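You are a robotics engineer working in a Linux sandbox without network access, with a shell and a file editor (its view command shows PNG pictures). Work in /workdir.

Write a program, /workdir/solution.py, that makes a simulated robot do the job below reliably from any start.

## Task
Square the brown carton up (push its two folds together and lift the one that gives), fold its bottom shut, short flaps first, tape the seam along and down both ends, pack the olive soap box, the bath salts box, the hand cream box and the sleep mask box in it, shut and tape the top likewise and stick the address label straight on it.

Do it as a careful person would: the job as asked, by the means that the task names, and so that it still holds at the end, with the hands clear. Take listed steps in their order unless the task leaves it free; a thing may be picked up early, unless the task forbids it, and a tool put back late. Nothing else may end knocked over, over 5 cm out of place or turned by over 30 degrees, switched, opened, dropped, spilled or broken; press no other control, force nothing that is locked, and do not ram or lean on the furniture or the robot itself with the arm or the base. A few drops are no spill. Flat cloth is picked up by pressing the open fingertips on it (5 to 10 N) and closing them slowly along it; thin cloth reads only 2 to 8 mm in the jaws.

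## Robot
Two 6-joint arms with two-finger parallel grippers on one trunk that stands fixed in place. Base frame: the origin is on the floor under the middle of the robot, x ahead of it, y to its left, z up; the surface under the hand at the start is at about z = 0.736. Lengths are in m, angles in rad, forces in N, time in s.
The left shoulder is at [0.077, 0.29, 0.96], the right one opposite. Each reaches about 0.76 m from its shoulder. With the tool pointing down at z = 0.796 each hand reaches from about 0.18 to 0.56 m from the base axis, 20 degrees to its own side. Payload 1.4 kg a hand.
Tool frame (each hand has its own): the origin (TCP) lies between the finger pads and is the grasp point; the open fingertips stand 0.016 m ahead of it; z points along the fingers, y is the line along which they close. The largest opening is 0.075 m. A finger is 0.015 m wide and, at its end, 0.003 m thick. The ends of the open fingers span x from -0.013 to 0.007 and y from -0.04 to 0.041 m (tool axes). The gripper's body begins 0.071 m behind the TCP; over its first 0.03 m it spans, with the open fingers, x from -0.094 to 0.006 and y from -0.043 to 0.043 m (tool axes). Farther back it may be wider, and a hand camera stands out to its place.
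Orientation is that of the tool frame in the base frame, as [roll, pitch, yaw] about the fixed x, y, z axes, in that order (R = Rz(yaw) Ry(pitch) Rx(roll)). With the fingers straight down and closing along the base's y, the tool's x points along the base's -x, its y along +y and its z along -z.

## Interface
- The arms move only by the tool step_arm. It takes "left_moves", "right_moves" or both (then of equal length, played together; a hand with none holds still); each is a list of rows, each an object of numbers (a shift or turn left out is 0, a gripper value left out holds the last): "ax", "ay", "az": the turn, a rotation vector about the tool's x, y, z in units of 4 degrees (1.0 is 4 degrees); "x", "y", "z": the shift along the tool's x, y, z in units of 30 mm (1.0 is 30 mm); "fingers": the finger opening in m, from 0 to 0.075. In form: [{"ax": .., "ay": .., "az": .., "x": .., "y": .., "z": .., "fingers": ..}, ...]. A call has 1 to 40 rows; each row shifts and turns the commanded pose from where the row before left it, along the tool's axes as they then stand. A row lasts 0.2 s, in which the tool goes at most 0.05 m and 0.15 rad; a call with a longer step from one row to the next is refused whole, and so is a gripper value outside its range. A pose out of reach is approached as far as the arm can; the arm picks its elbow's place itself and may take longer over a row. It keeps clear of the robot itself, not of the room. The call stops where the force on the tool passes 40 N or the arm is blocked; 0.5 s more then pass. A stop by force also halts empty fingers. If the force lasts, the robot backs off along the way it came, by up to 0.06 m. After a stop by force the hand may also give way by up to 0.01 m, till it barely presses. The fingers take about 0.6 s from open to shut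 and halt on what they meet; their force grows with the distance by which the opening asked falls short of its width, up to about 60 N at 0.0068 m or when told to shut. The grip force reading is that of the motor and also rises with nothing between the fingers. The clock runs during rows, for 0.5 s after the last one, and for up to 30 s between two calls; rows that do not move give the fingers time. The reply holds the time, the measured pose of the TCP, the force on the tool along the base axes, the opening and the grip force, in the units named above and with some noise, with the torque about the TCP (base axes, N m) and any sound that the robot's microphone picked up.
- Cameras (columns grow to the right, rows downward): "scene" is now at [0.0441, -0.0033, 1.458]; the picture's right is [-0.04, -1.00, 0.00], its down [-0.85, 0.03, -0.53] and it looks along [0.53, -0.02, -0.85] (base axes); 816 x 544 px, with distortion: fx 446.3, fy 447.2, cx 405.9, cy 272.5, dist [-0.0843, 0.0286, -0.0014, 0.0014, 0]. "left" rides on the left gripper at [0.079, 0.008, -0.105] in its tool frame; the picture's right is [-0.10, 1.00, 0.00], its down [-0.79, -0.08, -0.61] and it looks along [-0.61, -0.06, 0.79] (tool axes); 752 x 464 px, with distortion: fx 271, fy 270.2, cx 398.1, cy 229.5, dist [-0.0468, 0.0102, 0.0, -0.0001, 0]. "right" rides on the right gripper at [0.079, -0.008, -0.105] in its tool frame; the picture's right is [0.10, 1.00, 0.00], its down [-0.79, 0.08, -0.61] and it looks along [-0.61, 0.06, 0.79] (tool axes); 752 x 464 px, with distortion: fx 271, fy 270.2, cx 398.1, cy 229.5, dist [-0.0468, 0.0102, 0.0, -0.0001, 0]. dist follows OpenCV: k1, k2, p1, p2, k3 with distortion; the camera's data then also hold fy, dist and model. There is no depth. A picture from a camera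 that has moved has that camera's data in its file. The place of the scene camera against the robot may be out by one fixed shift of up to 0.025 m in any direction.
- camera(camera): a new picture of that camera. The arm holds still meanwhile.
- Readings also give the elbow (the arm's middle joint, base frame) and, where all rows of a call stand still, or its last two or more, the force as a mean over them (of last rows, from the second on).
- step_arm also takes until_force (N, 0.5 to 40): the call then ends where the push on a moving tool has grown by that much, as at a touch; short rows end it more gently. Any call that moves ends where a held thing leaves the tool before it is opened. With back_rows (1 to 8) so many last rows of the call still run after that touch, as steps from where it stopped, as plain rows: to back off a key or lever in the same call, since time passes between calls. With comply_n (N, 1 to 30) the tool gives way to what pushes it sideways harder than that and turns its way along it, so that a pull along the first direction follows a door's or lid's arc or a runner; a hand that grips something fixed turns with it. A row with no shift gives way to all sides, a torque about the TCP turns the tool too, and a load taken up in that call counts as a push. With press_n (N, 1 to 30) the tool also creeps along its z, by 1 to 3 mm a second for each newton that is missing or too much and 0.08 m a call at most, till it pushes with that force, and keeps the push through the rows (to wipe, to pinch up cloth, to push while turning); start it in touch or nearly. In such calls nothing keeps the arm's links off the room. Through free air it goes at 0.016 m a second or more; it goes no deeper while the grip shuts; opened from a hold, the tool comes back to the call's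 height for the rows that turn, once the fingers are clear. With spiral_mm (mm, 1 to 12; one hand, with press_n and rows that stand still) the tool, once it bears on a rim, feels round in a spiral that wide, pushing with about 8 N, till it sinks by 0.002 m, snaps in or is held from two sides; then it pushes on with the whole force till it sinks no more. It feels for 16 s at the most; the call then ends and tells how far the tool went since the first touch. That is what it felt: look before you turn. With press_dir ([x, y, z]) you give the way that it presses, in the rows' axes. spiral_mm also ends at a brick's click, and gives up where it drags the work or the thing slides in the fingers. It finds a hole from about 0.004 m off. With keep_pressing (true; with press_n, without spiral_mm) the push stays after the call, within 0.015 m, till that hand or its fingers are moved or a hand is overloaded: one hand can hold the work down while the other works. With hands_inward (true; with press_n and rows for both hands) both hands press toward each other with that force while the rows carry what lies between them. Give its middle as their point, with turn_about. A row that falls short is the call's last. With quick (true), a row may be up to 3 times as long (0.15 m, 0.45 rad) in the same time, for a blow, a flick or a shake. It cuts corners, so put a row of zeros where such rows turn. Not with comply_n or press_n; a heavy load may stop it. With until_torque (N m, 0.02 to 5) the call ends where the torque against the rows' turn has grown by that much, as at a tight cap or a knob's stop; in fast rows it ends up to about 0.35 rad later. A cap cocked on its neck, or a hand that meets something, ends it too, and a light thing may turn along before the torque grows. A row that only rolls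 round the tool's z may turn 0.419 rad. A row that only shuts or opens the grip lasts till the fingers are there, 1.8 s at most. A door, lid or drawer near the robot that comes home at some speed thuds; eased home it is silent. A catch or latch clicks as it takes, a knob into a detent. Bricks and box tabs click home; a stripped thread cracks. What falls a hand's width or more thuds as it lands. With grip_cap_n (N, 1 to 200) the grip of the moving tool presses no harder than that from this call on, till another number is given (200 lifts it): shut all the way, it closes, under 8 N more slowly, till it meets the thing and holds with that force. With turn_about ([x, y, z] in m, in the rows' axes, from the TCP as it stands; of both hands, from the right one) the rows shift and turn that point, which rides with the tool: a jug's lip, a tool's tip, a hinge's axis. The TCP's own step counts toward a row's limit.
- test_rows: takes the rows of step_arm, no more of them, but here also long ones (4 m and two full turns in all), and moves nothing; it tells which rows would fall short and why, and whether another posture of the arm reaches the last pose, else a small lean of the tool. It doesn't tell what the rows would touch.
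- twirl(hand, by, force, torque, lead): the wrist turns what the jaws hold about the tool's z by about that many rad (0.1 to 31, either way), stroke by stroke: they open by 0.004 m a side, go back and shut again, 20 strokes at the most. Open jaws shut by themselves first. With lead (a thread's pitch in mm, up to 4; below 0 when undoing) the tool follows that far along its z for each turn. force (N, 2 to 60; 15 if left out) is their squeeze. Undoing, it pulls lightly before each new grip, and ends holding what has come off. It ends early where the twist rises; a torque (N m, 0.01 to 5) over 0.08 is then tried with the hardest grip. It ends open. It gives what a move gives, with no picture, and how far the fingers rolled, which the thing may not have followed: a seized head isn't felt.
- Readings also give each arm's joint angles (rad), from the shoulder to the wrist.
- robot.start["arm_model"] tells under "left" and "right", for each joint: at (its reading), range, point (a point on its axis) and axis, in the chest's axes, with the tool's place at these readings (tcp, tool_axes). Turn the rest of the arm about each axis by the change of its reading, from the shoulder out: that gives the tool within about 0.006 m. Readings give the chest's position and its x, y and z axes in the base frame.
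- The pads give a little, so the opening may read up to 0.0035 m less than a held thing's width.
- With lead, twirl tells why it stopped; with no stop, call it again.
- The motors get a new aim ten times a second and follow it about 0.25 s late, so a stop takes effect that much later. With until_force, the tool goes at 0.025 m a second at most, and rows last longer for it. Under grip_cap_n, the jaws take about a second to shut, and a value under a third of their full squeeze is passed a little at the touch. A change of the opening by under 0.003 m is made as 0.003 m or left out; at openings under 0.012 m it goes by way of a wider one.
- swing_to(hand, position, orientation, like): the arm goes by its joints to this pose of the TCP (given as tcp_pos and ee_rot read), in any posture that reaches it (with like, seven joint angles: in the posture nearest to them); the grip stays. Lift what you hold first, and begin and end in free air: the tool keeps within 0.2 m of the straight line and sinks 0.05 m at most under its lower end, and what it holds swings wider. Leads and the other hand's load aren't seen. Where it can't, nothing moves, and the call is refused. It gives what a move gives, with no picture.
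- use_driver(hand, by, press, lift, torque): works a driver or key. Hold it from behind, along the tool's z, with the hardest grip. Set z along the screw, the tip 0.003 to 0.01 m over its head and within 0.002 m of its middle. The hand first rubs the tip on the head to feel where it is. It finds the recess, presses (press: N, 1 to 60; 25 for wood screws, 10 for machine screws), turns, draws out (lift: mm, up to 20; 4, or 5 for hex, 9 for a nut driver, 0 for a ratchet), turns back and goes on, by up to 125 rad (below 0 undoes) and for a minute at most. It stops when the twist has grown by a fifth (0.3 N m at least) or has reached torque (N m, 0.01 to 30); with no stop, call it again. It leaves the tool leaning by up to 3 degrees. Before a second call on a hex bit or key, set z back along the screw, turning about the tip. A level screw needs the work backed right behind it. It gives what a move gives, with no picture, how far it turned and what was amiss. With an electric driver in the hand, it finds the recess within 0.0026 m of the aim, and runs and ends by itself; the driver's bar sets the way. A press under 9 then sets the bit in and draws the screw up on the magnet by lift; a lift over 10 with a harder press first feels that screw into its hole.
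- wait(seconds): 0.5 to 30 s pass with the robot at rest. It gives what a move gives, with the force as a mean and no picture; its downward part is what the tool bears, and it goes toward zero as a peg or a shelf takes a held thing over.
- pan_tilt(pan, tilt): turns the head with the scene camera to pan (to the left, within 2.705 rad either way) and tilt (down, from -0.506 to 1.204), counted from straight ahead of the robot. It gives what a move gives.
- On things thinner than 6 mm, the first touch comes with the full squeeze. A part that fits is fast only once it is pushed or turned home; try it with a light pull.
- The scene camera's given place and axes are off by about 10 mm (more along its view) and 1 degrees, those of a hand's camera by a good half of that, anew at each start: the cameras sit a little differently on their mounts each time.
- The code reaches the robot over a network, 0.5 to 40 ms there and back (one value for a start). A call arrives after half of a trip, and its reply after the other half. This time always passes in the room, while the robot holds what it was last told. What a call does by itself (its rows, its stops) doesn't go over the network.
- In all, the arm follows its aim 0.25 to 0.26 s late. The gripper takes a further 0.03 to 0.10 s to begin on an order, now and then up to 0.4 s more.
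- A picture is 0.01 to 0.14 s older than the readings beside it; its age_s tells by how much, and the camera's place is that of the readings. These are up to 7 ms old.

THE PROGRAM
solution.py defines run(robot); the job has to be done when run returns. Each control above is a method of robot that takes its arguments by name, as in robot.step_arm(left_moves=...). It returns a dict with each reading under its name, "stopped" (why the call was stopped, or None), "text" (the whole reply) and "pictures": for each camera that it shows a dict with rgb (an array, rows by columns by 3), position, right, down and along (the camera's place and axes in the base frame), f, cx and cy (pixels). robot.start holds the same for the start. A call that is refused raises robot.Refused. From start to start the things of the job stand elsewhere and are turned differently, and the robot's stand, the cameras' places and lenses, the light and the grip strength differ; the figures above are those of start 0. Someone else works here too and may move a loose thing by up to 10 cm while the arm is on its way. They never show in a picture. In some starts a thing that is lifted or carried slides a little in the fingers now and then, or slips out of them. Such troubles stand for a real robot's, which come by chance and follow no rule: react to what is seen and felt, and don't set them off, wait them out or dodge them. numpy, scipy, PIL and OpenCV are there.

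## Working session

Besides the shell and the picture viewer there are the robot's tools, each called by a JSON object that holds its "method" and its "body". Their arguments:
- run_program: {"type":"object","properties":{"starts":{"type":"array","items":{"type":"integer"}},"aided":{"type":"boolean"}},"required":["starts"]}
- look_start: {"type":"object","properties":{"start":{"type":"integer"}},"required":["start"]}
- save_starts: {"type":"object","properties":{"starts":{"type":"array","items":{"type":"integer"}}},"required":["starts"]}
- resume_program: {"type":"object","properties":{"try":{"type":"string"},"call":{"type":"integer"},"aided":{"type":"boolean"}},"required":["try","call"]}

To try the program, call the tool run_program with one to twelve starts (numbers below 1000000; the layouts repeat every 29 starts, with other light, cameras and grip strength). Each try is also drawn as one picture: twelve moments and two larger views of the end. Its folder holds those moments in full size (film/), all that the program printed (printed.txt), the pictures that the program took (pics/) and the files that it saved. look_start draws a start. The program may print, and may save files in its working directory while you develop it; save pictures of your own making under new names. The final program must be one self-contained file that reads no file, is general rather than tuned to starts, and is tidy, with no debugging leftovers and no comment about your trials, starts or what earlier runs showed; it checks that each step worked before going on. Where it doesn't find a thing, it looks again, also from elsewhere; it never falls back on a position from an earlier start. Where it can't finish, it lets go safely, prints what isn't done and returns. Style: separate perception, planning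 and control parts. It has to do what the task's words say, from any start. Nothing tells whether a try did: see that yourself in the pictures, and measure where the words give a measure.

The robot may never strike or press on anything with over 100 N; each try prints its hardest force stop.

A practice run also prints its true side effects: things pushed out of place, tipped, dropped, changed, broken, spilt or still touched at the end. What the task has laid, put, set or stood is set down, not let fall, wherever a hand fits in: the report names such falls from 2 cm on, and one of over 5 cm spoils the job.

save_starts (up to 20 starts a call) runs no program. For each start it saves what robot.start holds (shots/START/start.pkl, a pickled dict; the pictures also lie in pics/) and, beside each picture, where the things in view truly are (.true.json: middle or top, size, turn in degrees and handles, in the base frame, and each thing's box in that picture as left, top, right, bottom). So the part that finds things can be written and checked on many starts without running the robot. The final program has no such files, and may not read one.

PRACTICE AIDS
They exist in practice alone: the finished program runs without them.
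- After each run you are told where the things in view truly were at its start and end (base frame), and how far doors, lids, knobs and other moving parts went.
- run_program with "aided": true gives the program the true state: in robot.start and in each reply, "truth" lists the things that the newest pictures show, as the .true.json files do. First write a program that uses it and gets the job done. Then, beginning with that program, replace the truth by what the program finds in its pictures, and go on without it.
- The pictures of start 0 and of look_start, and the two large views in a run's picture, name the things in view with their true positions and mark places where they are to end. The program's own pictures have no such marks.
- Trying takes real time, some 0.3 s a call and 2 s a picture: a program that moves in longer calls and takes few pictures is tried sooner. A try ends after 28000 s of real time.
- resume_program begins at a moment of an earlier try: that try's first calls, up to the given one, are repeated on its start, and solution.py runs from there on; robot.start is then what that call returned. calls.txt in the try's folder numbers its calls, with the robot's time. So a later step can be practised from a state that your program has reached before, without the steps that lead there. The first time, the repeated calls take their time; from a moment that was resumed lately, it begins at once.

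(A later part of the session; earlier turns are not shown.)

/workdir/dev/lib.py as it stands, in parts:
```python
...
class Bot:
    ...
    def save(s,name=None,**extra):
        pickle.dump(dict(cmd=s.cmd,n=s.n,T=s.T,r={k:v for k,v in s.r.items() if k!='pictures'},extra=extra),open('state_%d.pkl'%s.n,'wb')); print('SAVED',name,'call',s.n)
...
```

```bash
cd /workdir; cat src/80_job.py
```

```text
# ======================================================================================
# The job
# ======================================================================================

ASIDE = {"left": (vec(0.18, 0.52, 1.0), tool(55, 10)), "right": (vec(0.17, -0.55, 1.0), tool(-60, 10))}
ROUGH_TABLE_HEIGHT = 0.736
ATTEMPTS = 8
SQUEEZES = ((0.0027, 0.002, (22, 27)), (0.0033, 0.001, (22, 28)), (0.002, 0.003, (22, 28, 33)))    # how deep each hand pushes, and how hard


class Bench:
    """What is known of the things on the table, and looking for them."""

    righted = False

    def __init__(self, rig, senses):
        self.rig, self.senses = rig, senses
        self.table = self.carton = self.gun = self.label = self.label_hold = None
        self.goods, self.packed = {}, {}

    def things(self, *but):
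        if self.carton is None:
            return []
        named = {name: [box] for name, box in self.goods.items()}
        named["carton"] = [self.carton.bounds()]
        named["gun"] = within_frame(self.gun, GUN_BOXES)
        named["label"] = within_frame(self.label, [FEEDER]) + [(self.label, LABEL_HALF)]
        return [box for name, boxes in named.items() if name not in but for box in boxes]

    def space(self, *but):
        return Space(self.rig, self.table, self.things(*but))

    def rest(self):
        for hand in HANDS:
            go(self.rig, self.table, self.things("carton") + self.carton.panels(), hand, self.rig.arm[hand].joints(WATCH[hand]), 0.0)

    def tour(self, hand, *stops):
        """Views by a hand's camera from some lists of joint angles."""
        views = []
        for pending in stops:
            while pending:
                goal = pending.pop(int(np.abs(pending - self.rig.joints(hand)).sum(1).argmin()))
                with suppress(Unfinished):
                    go(self.rig, self.table, self.things(), hand, goal, margins=[0.05])
                    views.append(self.rig.look(hand))
        go(self.rig, self.table, self.things(), hand, self.rig.arm[hand].joints(ASIDE[hand]), margins=(0.05, 0.03))
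        return views

    def survey(self):
        """Look at the table with all cameras, calibrate the robot on the flat carton, and find the things."""
        rig, senses = self.rig, self.senses
        for hand in HANDS:
            rig.anchor(hand)
        rig.sweep(dict.fromkeys(HANDS, OPEN), **{hand: [rig.arm[hand].joints(ASIDE[hand])] for hand in HANDS})
        rig.turn_head(-0.2, 1.0)
        first = [Picture(rig.look(), plan_grid(0.01, ROUGH_TABLE_HEIGHT)[25:55, 50:130].reshape(-1, 3))]
        self.table = senses.table = Table(first[0], ROUGH_TABLE_HEIGHT)
        flat = found(find_flat_carton(first[0], self.table), "flat carton")
        self.table.carve(first, [(flat, FLAT_HALF + 0.008)])
        goods = [point for name in GOODS for point in spot_goods(name, first, self.table)[:1]]
        beside = {"left": np.median(goods or [flat[0] + 0.35 * Y], 0), "right": (find_gun(first, self.table) or shifted(flat, -0.3 * Y))[0]}
        views = [first[0].view]
        for hand in HANDS:
            space = Space(rig, self.table, [])
            views += self.tour(hand, space.viewpoints(hand, flat[0], 8), space.viewpoints(hand, beside[hand], 3, (0.3, 0.4)))
        views.append(rig.look())
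        flat = senses.calibrate(views, flat)
        self.table = senses.table = Table(senses.picture(views[-1]), flat[0][2])
        senses.learn_colours(views, flat)
        pictures = [senses.picture(view) for view in views]
        self.goods = {name: found(find_goods(name, pictures, self.table), name) for name in GOODS}
        self.gun = found(find_gun(pictures, self.table), "tape gun")
        self.label = found(find_label(pictures, self.table), "label")
        self.carton = lying(flat, rad(2))
        self.table.carve(pictures, self.things("carton") + within_frame(self.gun, [GUN_ROOM])
                         + [(flat, FLAT_HALF), (self.label, LABEL_HALF + 0.03 * UP)])
        self.rest()

    def find(self, name, finder, places):
        """What finder(pictures) gives; if that is nothing, the hands' cameras look at some places from elsewhere."""
        self.rest()
        pictures = self.senses.pictures()
        thing = finder(pictures)
        for hand in HANDS:
            if thing is None:
                views = self.tour(hand, *(self.space().viewpoints(hand, point, 2, (0.28, 0.42), 0.05) for point in places))
                pictures += map(self.senses.picture, views + [self.rig.look()])
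                thing = finder(pictures)
                self.rest()
        return found(thing, name)

    def find_carton(self, expected):
        self.carton, guesses = expected, [expected] + ways_to_rest(expected, self.table.height, self.righted)
        self.carton = self.find("carton", lambda pictures: find_carton(self.senses.sights(pictures), guesses, doubts_at_rest), [expected.pose[0]])

    def find_gun(self, expected):
        self.gun = expected
        self.gun = self.find("tape gun", partial(find_gun, table=self.table), [expected[0]])

    def find_box(self, name, expected):
        """Find one of the goods that is not yet packed, on the table or in the carton; if it has moved, from close by."""
        self.goods[name] = known = expected, self.goods[name][1]
        places = [expected[0], self.carton.pose[0]]

        def finder(pictures):
            close = len(pictures) > len(CAMERAS)
            box = find_goods(name, pictures, self.table, known, tumbled=close)
            self.goods[name] = box or known
            places[0] = self.goods[name][0][0]
            return box if close or box and apart(box[0], expected)[0] < 0.012 else None

        self.goods[name] = box = self.find(name, finder, places)
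        if self.carton.shut(LOWER) and (np.abs(local(self.carton.pose, box[0][0])) < (LONG / 2, SHORT / 2, 1.0)).all():
            self.packed[name] = within_frame(invert(self.carton.pose), [self.goods.pop(name)])[0]

    def find_all(self):
        """Find the things anew: any of them may have been moved."""
        self.find_carton(self.carton)
        self.find_gun(self.gun)
        for name, (pose, _) in list(self.goods.items()):
            self.find_box(name, pose)
        if not self.label_hold or fit_label(self.senses.pictures(), self.label):
            self.label, self.label_hold = self.find("label", partial(find_label, table=self.table), [self.label[0]]), None


def merit(plan, wanted):
    """0 for a plan with the room wanted, and less by what it lacks; what is to follow may have a little less."""
    return min(plan.ease(with_following=False) - wanted, 0) + min(plan.ease() - wanted + TIGHT, 0)


def both_ways(box):
    return [((box[0][0], box[0][1] @ rot_z(half)), box[1]) for half in (0, np.pi)]


class Job(Bench):
    """The steps of the job. Each goes on from how the things are, and raises Unfinished unless it sees that it is done."""

    attempt, hints = 0, ()

    # ---- Planning and making room

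    def wanted_room(self):
        return TIGHT * (0.6 + self.attempt % 2)

    def plan(self, handled, *manoeuvres, attempts=2):
        return best_plan(self.space(*handled), manoeuvres, attempts, self.wanted_room(), self.hints)

    def perform(self, plan):
        if plan.ease(with_following=False) < -TIGHT * (1 + self.attempt / 2):
            raise Unfinished("the arms have no room for it")
        plan = plan.varied(self.attempt) if self.attempt in (3, 5, 6) else plan
        do, self.hints = Performance(self.rig, self.senses, plan), plan.hints()
        try:
            return plan.manoeuvre(do)
        except Unfinished:
            do.let_go()
            raise

    def arrange(self, handled, *groups):
        """A plan from the first of some groups of manoeuvres that has room enough, for which the goods and the gun are moved if need be."""
        loose, options = tuple(name for name in ("gun", *self.goods) if name not in handled), []
        for manoeuvres, ignored in itertools.product(filter(None, groups), dict.fromkeys([(), tuple(self.goods), loose])):
            plan = self.plan([*handled, *ignored], *manoeuvres, attempts=3 + self.attempt)
            options.append((merit(plan, self.wanted_room()) - TIGHT / 3 * len(options), plan, ignored))
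            if max(option[0] for option in options) >= -TIGHT / 3 * len(options):
                break
        _, plan, ignored = max(options, key=lambda option: option[0])

        def ease_with(boxes):
            return plan.within(Space(self.rig, self.table, plan.space.things + boxes)).ease() - min(plan.ease(), TIGHT)

        for name in ignored:
            if ease_with(within_frame(self.gun, GUN_BOXES) if name == "gun" else [self.goods[name]]) < -0.001:
                (self.lay_gun_ready if name == "gun" else partial(self.lay_box_aside, name))(
                    lambda boxes: ease_with([(pose, half + 0.01) for pose, half in boxes]) > -0.001)
        return plan.within(self.space(*handled))

    def work_on_carton(self, manoeuvre, *handled, most_shifts=1):
        """Perform a manoeuvre on the carton, after shifting that to a better place if need be."""
        for shifts_left in range(most_shifts, -1, -1):
            direct = partial(manoeuvre, carton=self.carton)
            plan = self.arrange(["carton", *handled], [direct], shifts_left and shifts(self.carton, manoeuvre))
            if plan.manoeuvre is direct:
                return self.perform(plan)
            self.find_carton(self.perform(plan))

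    def work_on_gun(self, *manoeuvres):
        """Perform one of some manoeuvres on the gun, after bringing that to a better place if need be."""
        manoeuvres = [partial(manoeuvre, yaw=yaw) for yaw in (0, 180) for manoeuvre in manoeuvres]

        def plan(*ways):
            return self.plan(["gun"], *(partial(way, gun=self.gun) for way in ways), attempts=2 + self.attempt)

        for shifts_left in (2, 1, 0):
            best = direct = plan(*manoeuvres)
            for shifting in ([partial(shift_gun, yaw=yaw, following=one) for yaw in (0, 180) for one in (manoeuvres[0], manoeuvres[-1])],
                             [partial(draw_gun, yaw=yaw) for yaw in (0, 180)]):
                if shifts_left and best.ease() < -TIGHT / 2:
                    best = max(best, plan(*shifting), key=Plan.ease)
            self.find_gun(self.perform(best))
            if best is direct:
                return

    def right_gun(self):
        """Lay the gun on its plate again, if it has fallen otherwise."""
        if on_edge(self.gun):
            self.find_gun(self.perform(self.plan(["gun"], *(partial(tip_gun, gun=self.gun, side=side) for side in (-1, 1)))))
        if on_edge(self.gun):
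            raise Unfinished("the tape gun stands on its edge")
        if self.gun[1][2, 2] < 0:
            self.work_on_gun(right_gun)

    def move_gun(self, *goals):
        self.work_on_gun(*(partial(move_gun, goal=goal) for goal in goals))

    def ease_of_taking(self, gun):
        return Plan(self.space("gun", "carton"), partial(lift_gun, gun=gun)).ease()

    def lay_gun_ready(self, harmless=lambda boxes: True):
        """Lay the gun out of the way and, if it can be, so that it can be taken for taping."""
        def places(wish):
            return self.space("gun").free_places(wish, (0.06, 0.06, 0.3), GUN_BALLS, GUN_FEET, 0.012)

        ready = (gun for gun in places((vec(0.46, -0.58, self.gun[0][2]), rot_z(rad(40))))
                 if all(self.ease_of_taking(swung(gun, gun[0], yaw * UP)) > TIGHT for yaw in (-0.08, 0.08)))
        goals = (gun for gun in itertools.chain(ready, places(self.gun)) if harmless(within_frame(gun, GUN_BOXES)))
        self.move_gun(*itertools.islice(goals, 5))

    def neighbours(self, name):
        return [box for other, box in self.goods.items() if other != name]

    def lay_box(self, name, wish, suits):
        """Lay one of the goods near a point, in a place for which suits(box) holds."""
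        def takings():
            return [dict(hand=hand, name=name, box=box) for box in both_ways(self.goods[name]) for hand in self.hands_for(box[0][0])]

        def moving():
            return self.plan(["carton", *self.goods], *(partial(move_box, **taking, goal=goal, around=self.carton.panels() + self.neighbours(name))
                                                        for pair in goals for taking in takings() for goal, _ in pair), attempts=1)

        (middle, _), half = self.goods[name]
        places = (pose for spread, margin in (((0.08, 0.08, 2.0), 0.02), ((0.08, 0.2, 2.0), 0.012), ((0.1, 0.5, 2.0), 0.01)) for pose in
                  self.space(name).free_places((vec(*wish, middle[2]), np.eye(3)), spread, filling(half, 0.012), CORNERS[::2] * half, margin))
        goals = list(itertools.islice((both_ways((pose, half)) for pose in places if any(map(suits, both_ways((pose, half))))), 4))
        plan = moving()
        if plan.ease() < 0:
            drawing = self.plan([name], *(partial(draw_box, **taking) for taking in takings()), attempts=3)
            if drawing.ease() > plan.ease():
                self.find_box(name, self.perform(drawing))
                plan = moving()
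        self.find_box(name, self.perform(plan))

    def lay_box_aside(self, name, harmless):
        """Lay one of the goods out of the way, where it can easily be taken."""
        space, around = self.space("carton", *self.goods), self.carton.panels() + self.neighbours(name)
        self.lay_box(name, (0.36, 0.25), lambda box: any(
            Plan(space, lambda do: pick_box(do, hand, name, box, box_grip(do, box[1], -30, -10, 20), around)).ease() > 0
            for hand in self.hands_for(box[0][0])) and harmless([box]))

    def hands_for(self, point):
        """The hands that reach a point on the table with ease, or else the nearer one."""
        distances = {hand: norm((point - self.rig.arm[hand].shoulder)[:2]) for hand in HANDS}
        return [hand for hand in HANDS if distances[hand] < max(0.52, min(distances.values()) + 0.03)]

    # ---- The steps

    def square_up(self):
        if not self.carton.stands() and self.carton.angle < rad(17):
            *depths, forces = SQUEEZES[self.attempt % len(SQUEEZES)]
            self.find_carton(self.work_on_carton(partial(open_up, depths=dict(zip(HANDS, depths)), forces=forces)))
            if self.carton.angle < rad(17):
                raise Unfinished("it has stayed flat")
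        if not self.carton.stands():
            self.find_carton(self.work_on_carton(stand_up))
        if not self.carton.stands():
            raise Unfinished("it does not stand")

    def fold(self):
        """Fold the upper flaps so far that they can be pressed shut."""
        def folded(walls, degrees):
            return self.carton.flaps[UPPER, list(walls)].min() > rad(degrees) and abs(self.carton.angle - SQUARE) < rad(8)

        tallest = max((2 * half[2] for _, half in self.packed.values()), default=0.0)
        deepest = min(90 + deg(np.arcsin(min((2 * SHORT_HINGE - BOARD - tallest) / FLAP, 1.0))), DEEPEST)
        for manoeuvre, walls, degrees in ((partial(tuck, deepest=deepest), [LEFT], 50), (partial(fold, deepest=deepest), range(4), 26), (crease, SIDES, 38)):
            if not folded(walls, degrees + 5 * (manoeuvre is crease and self.attempt > 0)):
                self.find_carton(self.work_on_carton(manoeuvre))
            if not folded(walls, degrees):
                raise Unfinished("the flaps have sprung back")

    def taped(self):
        shares = tape_shares(self.senses.pictures(), self.carton) if self.carton.shut(UPPER) else []
        return min((share - least for share, least in zip(shares, (0.45, 0.7, 0.7)) if share is not None), default=-1.0) >= 0

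    def seal(self):
        if self.taped():
            return
        if self.ease_of_taking(self.gun) < TIGHT / 2:
            self.lay_gun_ready()
        self.fold()
        self.find_carton(self.work_on_carton(partial(tape, gun=self.gun), "gun"))
        if not self.taped():
            raise Unfinished("the tape does not hold all the way")

    def turn_over(self):
        height, halves = self.table.height, [self.goods[name][1] for name in GOODS]
        if self.carton.stands() and self.carton.shut(UPPER):
            self.find_carton(self.work_on_carton(partial(lay_down, height=height)))
            if self.carton.stands():
                self.carton = self.senses.way_up(self.carton)
        self.righted = self.carton.shut(LOWER) or not self.carton.stands()
        if not self.carton.stands():
            self.find_carton(self.perform(self.plan(["carton"], *(
                partial(set_upright, carton=self.carton, height=height, following=partial(try_packing, halves=halves, hand=hand))
                for hand in HANDS), attempts=1)))
        if not (self.carton.stands() and self.carton.shut(LOWER)):
            raise Unfinished("it does not stand on its bottom")

    def pack(self, name):
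        """Pack one of the goods; first the carton or the box is moved, if no hand can both take it and put it in."""
        def packing(hand, box):
            return partial(pack, carton=self.carton, hand=hand, name=name, box=box, packed=packed, loose=self.neighbours(name))

        packed, handled = list(self.packed.values()), ["carton", *self.goods]
        for moves_left in (2, 1, 0) * (name in self.goods):
            box = self.goods[name]
            trials = [partial(try_packing, halves=[box[1]], hand=hand, packed=packed) for hand in HANDS]
            trial = self.plan(["carton"], *(partial(one, carton=self.carton) for one in trials))
            taker, enough, self.hints = trial.manoeuvre.keywords["hand"], min(trial.ease(), TIGHT) - 0.002, trial.chosen
            plan = self.plan(handled, *(packing(hand, one) for hand in self.hands_for(box[0][0]) for one in both_ways(box)), attempts=1)
            if plan.ease() > max(enough, 0) or not moves_left:
                self.packed[name] = self.perform(plan)
                del self.goods[name]
                return self.find_carton(self.carton)
            if trial.ease() > 0 or moves_left == 1:
                space = self.space(*handled)
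                self.lay_box(name, (0.38, 0.2 if taker == "left" else -0.02), lambda box: taker in self.hands_for(box[0][0])
                             and Plan(space, packing(taker, box), trial.chosen).ease() > enough)
            else:
                self.find_carton(self.perform(self.plan(["carton"], *(shift for one in trials for shift in shifts(self.carton, one)))))

    def stick_label(self):
        if not self.label_hold:
            self.label_hold = self.work_on_carton(partial(take_label, label=self.label), "label", most_shifts=3)
        if self.rig.load["left"].source:
            hold = self.work_on_carton(partial(show_label, hold=self.label_hold), most_shifts=0)
            self.work_on_carton(partial(lay_label, hold=hold), most_shifts=0)
        self.find_carton(self.carton)
        goal = compose(self.carton.pose, LABEL_SPOT)
        label = self.find("label on the carton", partial(fit_label, guess=goal, spread=(0.015, 0.015, 0.0005, 0.1)), [goal[0]])
        self.work_on_carton(partial(smooth_label, label=label), most_shifts=0)
        self.rest()
        if apart(label, goal)[1] > rad(8):
            print("The label is not straight.")

    def return_gun(self):
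        self.move_gun(self.senses.gun_home)
        near(self.gun, self.senses.gun_home, "tape gun")

    def steps(self):
        return [("finding the things", self.survey), ("squaring the carton up", self.square_up),
                ("shutting and taping the bottom", self.seal), ("turning the carton over", self.turn_over),
                *(("packing the " + name, partial(self.pack, name)) for name in GOODS),
                ("shutting and taping the top", self.seal), ("sticking the label on", self.stick_label),
                ("putting the tape gun back", self.return_gun)]

    def carry_out(self, name, step):
        """Try a step until it is done; gives whether it is."""
        for self.attempt in range(ATTEMPTS):
            try:
                if self.attempt and self.carton:
                    self.find_all()
                    self.right_gun()
                step()
                return True
            except Unfinished as trouble:
                print("Trouble with %s: %s." % (name, trouble))
        return False


def run(robot):
    rig = Rig(robot)
    job = Job(rig, Senses(rig))
    undone = list(itertools.dropwhile(lambda step: job.carry_out(*step), job.steps()))
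    if len(undone) > 1 and job.senses.gun_home and job.carry_out(*undone[-1]):
        undone.pop()
    print("Not done: %s." % ", ".join(name for name, _ in undone) if undone else "All done.")
```

```bash
cd /workdir; ls tmp dev 2>&1 | head -80; mkdir -p tmp; cat > tmp/p.py <<'E'
import sys,glob,os
from PIL import Image, ImageDraw
run,a,b,cam,cols=sys.argv[1],int(sys.argv[2]),int(sys.argv[3]),sys.argv[4],int(sys.argv[5])
crop=eval(sys.argv[6]) if len(sys.argv)>6 else None
fs=[f for f in sorted(glob.glob(f'runs/{run}/pics/*_{cam}.png')) if a<=int(os.path.basename(f)[:3])<=b]
ims=[]
for f in fs:
    im=Image.open(f).convert('RGB')
    if crop: im=im.crop(crop)
    w=1600//cols; im=im.resize((w,int(im.height*w/im.width)))
    ImageDraw.Draw(im).text((3,3),os.path.basename(f),fill=(255,255,0)); ims.append(im)
h=max(i.height for i in ims); rows=(len(ims)+cols-1)//cols
M=Image.new('RGB',(1600,h*rows))
for k,im in enumerate(ims): M.paste(im,((k%cols)*(1600//cols),(k//cols)*h))
M.save('tmp/m0.png'); print(len(ims),M.size)
E
python3 tmp/p.py 134_start336 346 540 scene 5 "(250,100,650,420)"; sed -n 315,400p runs/134_start336/calls.txt | tr '\n' ';'
```

```text
dev:
__pycache__
aid.py
build.py
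bx.py
collect.py
data.py
dev.py
dry.py
feas.py
flatfit.py
gd.py
ident.py
lib.py
lint.py
mk.sh
sub.py
tk.py
tr.sh
v.py
view.py
vis.py
wmap.py

tmp:
__pycache__
a.py
a1.py
a2.py
a3.py
a4.py
a5.py
a6.py
a7.py
air.py
b1.py
b2.py
b3.py
b4.py
b5.py
c1.py
c2.py
c3.py
c4.py
c5.py
c6.py
c7.py
cal.py
cal0.pkl
cal1.pkl
cal10.pkl
cal11.pkl
cal12.pkl
cal13.pkl
cal14.pkl
cal15.pkl
cal16.pkl
cal17.pkl
cal18.pkl
cal19.pkl
cal2.pkl
cal2.py
cal20.pkl
cal21.pkl
cal22.pkl
cal23.pkl
cal24.pkl
cal25.pkl
cal26.pkl
cal27.pkl
cal28.pkl
cal3.pkl
cal3.py
cal4.pkl
cal4.py
cal5.pkl
cal6.pkl
cal7.pkl
cal8.pkl
cal9.pkl
31 (1600, 1792)
315 610.3 s camera;316 610.8 s camera;317 610.8 s camera;318 610.9 s camera;319 630.5 s step_arm;320 636.1 s step_arm;321 636.8 s step_arm;322 637.5 s step_arm;323 637.6 s camera;324 637.6 s camera;325 637.7 s camera;326 639.0 s step_arm;327 640.0 s step_arm;328 640.7 s step_arm;329 641.7 s step_arm;330 642.4 s step_arm;331 643.6 s step_arm;332 644.3 s step_arm;333 645.3 s step_arm;334 646.3 s step_arm;335 647.6 s step_arm;336 650.5 s step_arm;337 656.1 s step_arm;338 656.1 s camera;339 656.2 s camera;340 656.3 s camera;341 662.7 s step_arm;342 669.1 s step_arm;343 670.1 s step_arm;344 670.1 s camera;345 670.2 s camera;346 670.2 s camera;347 671.5 s step_arm;348 672.9 s step_arm;349 674.1 s step_arm;350 676.5 s step_arm;351 678.2 s step_arm;352 679.6 s step_arm;353 680.9 s step_arm;354 682.1 s step_arm;355 686.7 s step_arm;356 691.5 s step_arm;357 691.5 s camera;358 691.5 s camera;359 691.6 s camera;360 712.2 s step_arm;361 718.0 s step_arm;362 718.8 s step_arm;363 719.5 s step_arm;364 719.6 s camera;365 719.6 s camera;366 719.7 s camera;367 721.8 s step_arm;368 723.1 s step_arm;369 724.2 s step_arm;370 726.6 s step_arm;371 728.3 s step_arm;372 729.5 s step_arm;373 730.9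 s step_arm;374 732.0 s step_arm;375 738.5 s step_arm;376 742.6 s step_arm;377 742.7 s camera;378 742.7 s camera;379 742.8 s camera;380 750.0 s step_arm;381 750.0 s camera;382 754.4 s step_arm;383 754.4 s camera;384 759.8 s step_arm;385 759.9 s camera;386 775.4 s step_arm;387 779.2 s step_arm;388 779.3 s camera;389 784.1 s step_arm;390 784.1 s camera;391 787.5 s step_arm;392 787.5 s camera;393 804.9 s step_arm;394 804.9 s camera;395 805.0 s camera;396 805.0 s camera;397 812.2 s step_arm;398 812.2 s camera;399 816.7 s step_arm;400 816.7 s camera;
```

View /workdir/tmp/m0.png

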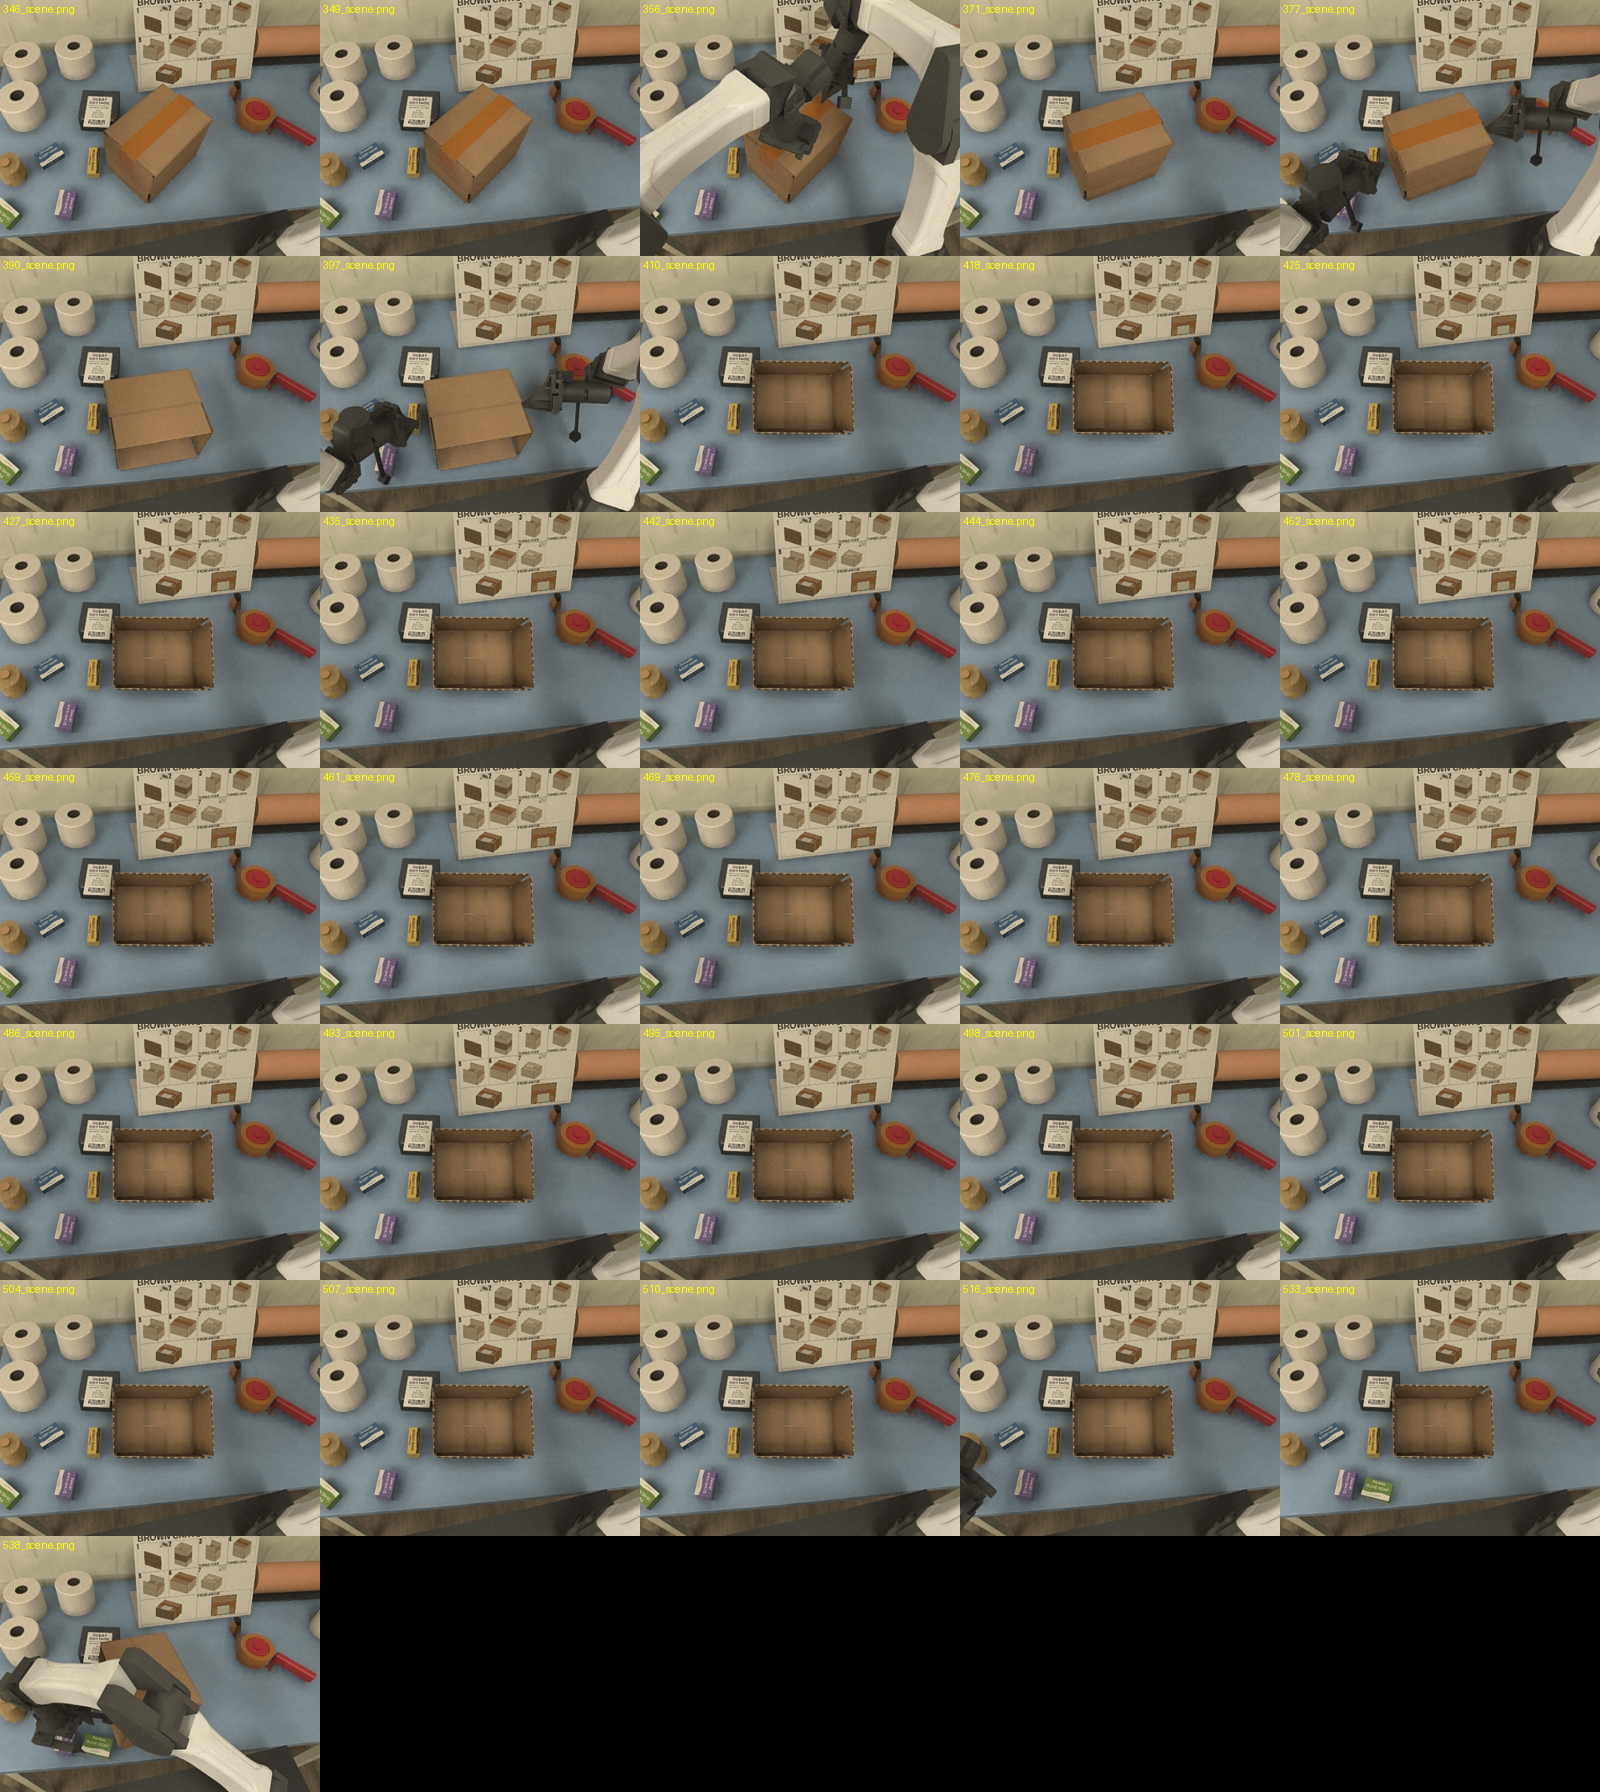

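```bash
cd /workdir; cat src/40_carton.py; cat src/45_senses.py
```

```text
# ======================================================================================
# Perception: the carton, by its outline and its edges
# ======================================================================================

RIM = np.array([(x, 0.0, z) for z in (-1, 1) for x in np.linspace(-0.88, 0.88, 8)]
               + [(x, 0.0, z) for x in (-1, 1) for z in np.linspace(-0.75, 0.75, 4)])
RIM_STEP = np.where(np.abs(RIM[:, :1]) < 1, 0.25 * X, 0.5 * UP)
RIM_USED = ((RIM[:, 2] > -1) | (np.arange(12)[:, None] < 4)).ravel()       # a crease counts once


def rim_points(boxes, rim=RIM):
    middles, axes, halves = boxes
    return (middles[:, None] + (rim * halves[:, None]) @ axes.transpose(0, 2, 1)).reshape(-1, 3)[RIM_USED]


def depths(view, boxes, pixels):
    """The depth at which the rays through some pixels first meet one of the boxes; infinite if they miss."""
    middles, axes, halves = boxes
    eyes, slopes = (view.pose[0] - middles)[:, None] @ axes, 1 / (view.rays(pixels) @ axes + 1e-12)
    middle, half = -eyes * slopes, halves[:, None] * np.abs(slopes)
    entry, leave = (middle - half).max(2), (middle + half).min(2)
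    return np.where((entry < leave) & (leave > 0), entry, np.inf).min(0)


class CartonSight:
    """What one picture says about the carton: where board shows, and where edges do. Off the table, brown says little."""

    EDGE_WORTH = 3.0      # an edge counts as much as so many pixels of outline

    def __init__(self, picture, table):
        self.view, self.open = picture.view, picture.open
        self.misaim = 0.3 if picture.view.name == "scene" else 1.8      # by how many pixels the whole picture may be off
        self.board = (2 * picture.board() - 1) * (1 - picture.red()) * picture.open
        rays = coarse_rays(self.view)
        backed_by_table = table.inset(self.view.pose[0] + rays * (table.height - self.view.pose[0][2]) / np.minimum(rays[..., 2:], -1e-6)) > 0
        self.evidence = np.minimum(self.board, 0.15 + 0.85 * cv2.resize(np.float32(backed_by_table), self.open.shape[::-1]))
        self.slopes = np.dstack([cv2.Sobel(picture.light, -1, *order) * picture.open / 8 for order in ((1, 0), (0, 1))])

    def edges(self, boxes):
        """The rim points in sight: indices, pixels, steps along the edge, normals, and 1 or -1 by the side that is off the carton."""
        view, points = self.view, rim_points(boxes)
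        pixels, depth = view.project(points), local(view.pose, points)[:, 2]
        shown = np.flatnonzero((depth > 0.05) & (sample(self.open, pixels) > 0.5) & (depths(view, boxes, pixels) > depth - 0.008))
        pixels, scale = pixels[shown], view.focal[0] / depth[shown, None]
        steps, faces = (view.project(rim_points(boxes, RIM + by)[shown]) - pixels for by in (RIM_STEP, Y))
        normals = steps[:, ::-1] * (1, -1) / norm(steps, axis=1, keepdims=True)
        off = [np.all([np.isinf(depths(view, boxes, pixels + side * by * scale * normals)) for by in (0.004, 0.014)], 0) for side in (1, -1)]
        outward = off[0] * 1.0 - off[1]
        return shown, pixels + (outward * np.abs(np.sum(faces * normals, 1)))[:, None] * normals, steps, normals, outward

    def profiles(self, image, pixels, steps, normals, offsets):
        """Across each piece of edge: the values of an image, and the evidence of an edge."""
        spots = pixels[:, None, None] + offsets[:, None, None] * normals[:, None, None] + vec(-0.33, 0, 0.33)[:, None] * steps[:, None, None]
        slopes = sample(self.slopes, spots)
        across = np.sum(slopes * normals[:, None, None], -1) ** 2
        return sample(image, spots).mean(2), self.EDGE_WORTH * ((across / (np.sum(slopes ** 2, -1) + 0.025 ** 2)) ** 2).mean(2)

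    def support(self, carton):
        """How well the picture agrees with a carton. Edges that fall on each other count once."""
        _, pixels, steps, normals, _ = self.edges(stacked(carton.panels()))
        edge = self.profiles(self.evidence, pixels, steps, normals, np.arange(-2.0, 2.1))[1].max(1) - 0.3 * self.EDGE_WORTH
        lengths, offsets = norm(steps, axis=1), pixels - pixels[:, None]
        overlaps = np.clip((lengths + lengths[:, None]) / 2 - norm(offsets, axis=2), 0, np.minimum(lengths, lengths[:, None]))
        lengths *= lengths / np.sum(overlaps * (np.abs(np.sum(offsets * normals[:, None], 2)) < 4) * (normals @ normals.T) ** 4, 1)
        return (covered(self.view, self.evidence, list(map(corners, carton.panels()))) + 3 * edge @ lengths) * self.weight(carton)

    def weight(self, carton):
        return max(norm(self.view.pose[0] - carton.pose[0]), 0.15) / self.view.focal[0] / 0.025

    def linearised(self, carton, varied, reach):
        """How each rim point in sight moves across its edge with the carton and with the camera's aim, and its scores up to `reach` either way."""
        shown, pixels, steps, normals, outward = self.edges(stacked(carton.panels()))
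        places = np.array([self.view.project(rim_points(stacked(one.panels()))[shown]) for one in [carton] + varied])
        board, edge = self.profiles(self.evidence, pixels, steps, normals, np.arange(-reach, reach + 1.0))
        scores = outward[:, None] * (np.cumsum(board, 1) - board / 2) + ndimage.gaussian_filter1d(edge, 0.7 + reach / 30, 1)
        return (100 * np.sum((places[1:] - places[0]) * normals, 2).T, normals * self.misaim,
                scores * norm(steps, axis=1, keepdims=True) * self.weight(carton))


def doubts(across=0.015, height=0.001, tilt=0.7, yaw=5.0, angle=3.0, flaps=8.0):
    """How far a carton may be from what is expected of it; the angles are given in degrees."""
    return np.r_[across, across, height, rad([tilt, tilt, yaw, angle]), rad(flaps) * np.ones(4)]


def fit_carton(sights, expected, doubt, anchor=lambda carton: carton.wall(NEAR)):
    """The carton near an expected one that agrees best with the sights. The doubts about its pose are those of the frame anchor(carton)."""
    rng, (point, axes) = np.random.default_rng(0), anchor(expected)
    z, misaims = np.zeros(len(doubt)), np.zeros(2 * len(sights))

    def varied(z):
        x = z * doubt
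        carton = Carton(expected.pose, expected.angle + x[6], expected.flaps + np.outer((1, 0), x[7:]))
        return carton.moved(anchor(carton), (point + x[:3], turn(x[3:6]) @ axes))

    for spread, reach in ((1.3, 45), (0.7, 25), (0.3, 12), (0.12, 6)):
        carton, neighbours = varied(z), [varied(z + 0.01 * step) for step in np.eye(len(z))]
        motions, slips, scores = zip(*(sight.linearised(carton, neighbours, reach) for sight in sights))
        motions, scores, middle = np.c_[np.vstack(motions), block_diag(*slips)], np.vstack(scores), np.r_[z, misaims]
        covariance, rows = spread ** 2 * np.eye(len(middle)), np.arange(len(scores)) * (2 * reach + 1)
        for _ in range(14):
            brood = rng.multivariate_normal(middle, covariance, 240)
            part, whole = np.modf(np.clip((brood - np.r_[z, 0 * misaims]) @ motions.T + reach, 0, 2 * reach - 0.01) + rows)
            totals = np.sum(scores.take(whole.astype(int)) * (1 - part) + scores.take(whole.astype(int) + 1) * part, 1)
            steps = brood[np.argsort(2 * np.sum(brood ** 2, 1) - totals)[:30]] - middle
            middle, covariance = middle + steps.mean(0), 0.3 * covariance + 0.7 * steps.T @ steps / len(steps)
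        z, misaims = np.split(middle, [len(z)])
    return varied(z)


def support(sights, carton):
    return sum(sight.support(carton) for sight in sights)


def agreement(sights, carton):
    """The share of a carton's outline that has board inside it, and an edge or something else outside."""
    sums = np.zeros(2)
    for sight in sights:
        _, pixels, steps, normals, outward = sight.edges(stacked(carton.panels()))
        board, edge = sight.profiles(sight.board, pixels, steps, normals * outward[:, None], np.linspace(-0.26, 0.26, 7) / sight.weight(carton))
        ends = np.maximum(1 - board[:, -1], 2 * edge[:, 2:-2].max(1) / sight.EDGE_WORTH) * np.maximum(board[:, 0], 0) / 2
        weights = np.abs(outward) * norm(steps, axis=1) * sight.weight(carton)
        sums += weights @ ends, weights.sum()
    return sums[0] / (sums[1] + 1)


def scan_flaps(sights, carton):
    """The carton with each upper flap at the angle, of all at which it can rest, that the sights support best."""
    shut = carton.folded(range(4), 90)
    if carton.flaps[UPPER].min() > rad(20) and not carton.shut(UPPER):
        if carton.flaps[UPPER, list(SIDES)].mean() > rad(60) or support(sights, shut) > support(sights, carton):
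            return shut
    for wall in SIDES + ENDS:
        now = deg(carton.flaps[UPPER, wall])
        if wall in SIDES or carton.flaps[UPPER, list(SIDES)].max() < 1:
            angles = [now] + [angle for angle in (*range(-21, 60 if wall in SIDES else 85, 7), 90) if abs(angle - now) > 14]
            carton = carton.folded([wall], max(angles, key=lambda angle: support(sights, carton.folded([wall], angle)) + 15 * (angle == now)))
    return carton


def place_carton(sights, carton, reach):
    """The carton shifted and turned on the table to where its rough outline covers the most board; it may first leap so far."""
    points = local(carton.pose, np.vstack([corners(panel) for panel in carton.panels()]))
    points, weights = points[ConvexHull(points).vertices], [sight.weight(carton) ** 2 for sight in sights]

    def pose(x):
        return carton.pose[0] + (x[0], x[1], 0.0), rot_z(x[2]) @ carton.pose[1]

    def cover(x):
        return 0.003 * sum(weight * covered(sight.view, sight.evidence, [place(pose(x), points)]) for sight, weight in zip(sights, weights))

    start = max(itertools.product(*(np.linspace(-most, most, 1 + 2 * int(reach / 0.08)) for most in (reach, 1.5 * reach, 4 * reach))), key=cover)
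    return carton.at(pose(search(cover, start, (0.06, 0.06, 0.36), np.inf, 20, 1)[0]))


def find_carton(sights, guesses, doubt):
    """The carton at rest: as the first guess has it if that agrees with the sights, else as the best of them has it; or None."""
    def fitted(carton):
        for _ in range(2):
            carton = fit_carton(sights, carton, doubt(carton))
            scanned = scan_flaps(sights, carton) if carton.stands() else carton
            if np.abs(scanned.flaps - carton.flaps).max() < 0.01:
                return carton
            carton = scanned
        return fit_carton(sights, carton, doubt(carton))

    carton = fitted(guesses[0])
    for reach, enough in ((0.0, 0.75), (0.33, 0.55)):
        if agreement(sights, carton) < enough:
            carton = max([carton] + [fitted(place_carton(sights, guess, reach)) for guess in guesses], key=partial(support, sights))
    return carton if agreement(sights, carton) > 0.5 else None


def tape_shares(pictures, carton):
    """How much of the right end's strip, of the seam and of the left end's strip is taped; None for what is not in sight."""
    down, along = np.linspace(0.04, 0.015, 6), np.linspace(-0.1, 0.1, 21)
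    shares = []
    for normal, line in ((X, [(END, 0.0, z) for z in down]), (UP, [(x, 0.0, TOP) for x in along]), (-X, [(-END, 0.0, z) for z in down])):
        points = place(carton.pose, np.array(line)[:, None] + np.outer((-0.008, 0.008, -0.045, 0.045), Y))
        worths = [unit(local(carton.pose, picture.view.pose[0]) - line[0]) @ normal * sample(picture.open, picture.view.project(points)).min()
                  for picture in pictures]
        best, asides = pictures[np.argmax(worths)], vec(-0.015, 0.0, 0.015)[:, None, None, None] * carton.pose[1][:, 1]
        colours = sample(np.dstack([best.light / 0.075, best.warm / 0.12, best.green / 0.035]), best.view.project(points + asides))
        unlike = norm(colours[:, :, :2] - colours[:, :, 2:].mean(2, keepdims=True), axis=3)
        shares.append(np.mean(unlike > 1, (1, 2)).max() if max(worths) > 0.2 else None)
    return shares


# ======================================================================================
# Perception: looking at the work
# ======================================================================================

CAMERAS = ("scene",) + HANDS


def near(seen, expected, name):
    """A pose that was seen, unless the thing has been moved."""
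    if np.max(np.divide(apart(found(seen, name), expected), (0.035, 0.3))) > 1:
        raise Unfinished("the %s is not where it was" % name)
    return seen


def doubts_at_rest(carton):
    rigid = carton.shut(LOWER) or carton.flaps[UPPER, LEFT] > 0.9
    untouched = carton.shut(LOWER) & (carton.flaps[UPPER] == 0)
    return doubts(height=0.0002 if untouched.all() else 0.001, angle=1.2 if rigid else 6,
                  flaps=8 * ~untouched if carton.stands() and not carton.shut(UPPER) else 2)


class Senses:
    """Takes pictures and finds in them how a thing differs from what is expected of it."""

    def __init__(self, rig):
        self.rig, self.table, self.gun_home = rig, None, None
        self.usual, self.board_yellow = dict.fromkeys(CAMERAS), dict.fromkeys(CAMERAS, np.inf)

    def picture(self, view):
        return Picture(view, self.table.bare, self.usual[view.name], self.board_yellow[view.name])

    def learn_colours(self, views, flat):
        """Note how each camera shows the table and the flat carton."""
        points = place(flat, list(itertools.product(np.linspace(-0.16, 0.16, 20), np.linspace(-0.1, 0.1, 14), [0.011])))
        for camera in CAMERAS:
            pictures = [self.picture(view) for view in views if view.name == camera]
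            self.usual[camera] = np.median([picture.base for picture in pictures], 0)
            self.board_yellow[camera] = np.median(np.concatenate([picture.shown(picture.yellow(), points) for picture in pictures]))

    def pictures(self, *cameras):
        cameras = cameras or [camera for camera in CAMERAS if camera == "scene" or not len(self.rig.load[camera].balls)]
        return [self.picture(self.rig.look(camera)) for camera in cameras]

    def sights(self, pictures):
        return [CartonSight(picture, self.table) for picture in pictures]

    def lags(self, expected):
        """Where the hands are, less where they were aimed."""
        return {hand: self.rig.lag(hand) for hand in expected}

    def carton(self, expected):
        """The carton on the table."""
        sights = self.sights(self.pictures())
        carton = fit_carton(sights, expected, doubts_at_rest(expected))
        near(carton.wall(NEAR) if agreement(sights, carton) > 0.45 else None, expected.wall(NEAR), "carton")
        return carton

    def way_up(self, carton):
        """The carton that seems to stand on its flaps. It stands on its bottom, with the same outline, if the edges of its inside show."""
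        sights, upright = self.sights(self.pictures()), ways_to_rest(carton, self.table.height, True)[-1]
        upright = fit_carton(sights, upright, doubts_at_rest(upright))
        return upright if support(sights, upright) > support(sights, carton) + 350 else carton

    def hanging(self, expected):
        """The carton as it hangs by its left flap."""
        sights = self.sights(self.pictures("scene", "left"))
        carton = fit_carton(sights, expected, doubts(0.006, 0.006, 6, 6, 10, (1, 1, 1, 6)), lambda carton: carton.flap(LEFT))
        return found(carton if agreement(sights, carton) > 0.5 else None, "carton in the hand")

    def gun(self, expected):
        """The tape gun, about to be taken; where it lies the first time is its home."""
        gun = near(find_gun(self.pictures("scene", "right"), self.table), expected, "tape gun")
        self.gun_home = self.gun_home or gun
        return gun

    def gun_grip(self, expected):
        return found(find_gun_grip(self.pictures(*CAMERAS), self.rig.pose("right"), expected), "tape gun in the hand")

    def box(self, expected, name, half, hand, may_be_hidden=False):
        """One of the goods, from close by. It is sought first where it should be: shaded board may have its colour."""
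        find = partial(find_goods, name, self.pictures("scene", hand), self.table, (expected, half), False)
        box = find(about=expected[0]) or find()
        return expected if may_be_hidden and not box else near(found(box, name)[0], expected, name)

    def label(self, expected):
        return near(fit_label(self.pictures("scene", "left"), expected), expected, "label")

    def held_label(self, expected):
        return fit_label(self.pictures("scene"), expected, (0.004, 0.004, 0.004, 0.1)) or expected

    def calibrate(self, views, flat):
        """Find the robot's errors from views of the flat carton, and give that's true pose."""
        own = [[view for view in views if view.name == hand] for hand in HANDS]
        tips = [(mine[0], pixels) for mine, pixels in zip(own, map(find_fingertips, own)) if pixels is not None]
        for reaches in ((50, 50, 35, 20, 10, 5, 3, 3), (10, 5, 3, 3)):
            sightings = [pair for pair in ((view, sight_flat_carton(view, flat, reaches)) for view in views) if pair[1]]
            for camera, least in zip(CAMERAS, (1, 4, 4)):
                if sum(view.name == camera for view, _ in sightings) < least:
                    raise Unfinished("the %s camera does not see the flat carton" % camera)
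            flat, misfit = calibrate(self.rig, flat, sightings, tips)
            for view in views:
                self.rig.correct(view)
        self.rig.aim = {hand: self.rig.pose(hand) for hand in HANDS}
        if misfit > 6:
            raise Unfinished("the views of the flat carton do not agree")
        return flat
```

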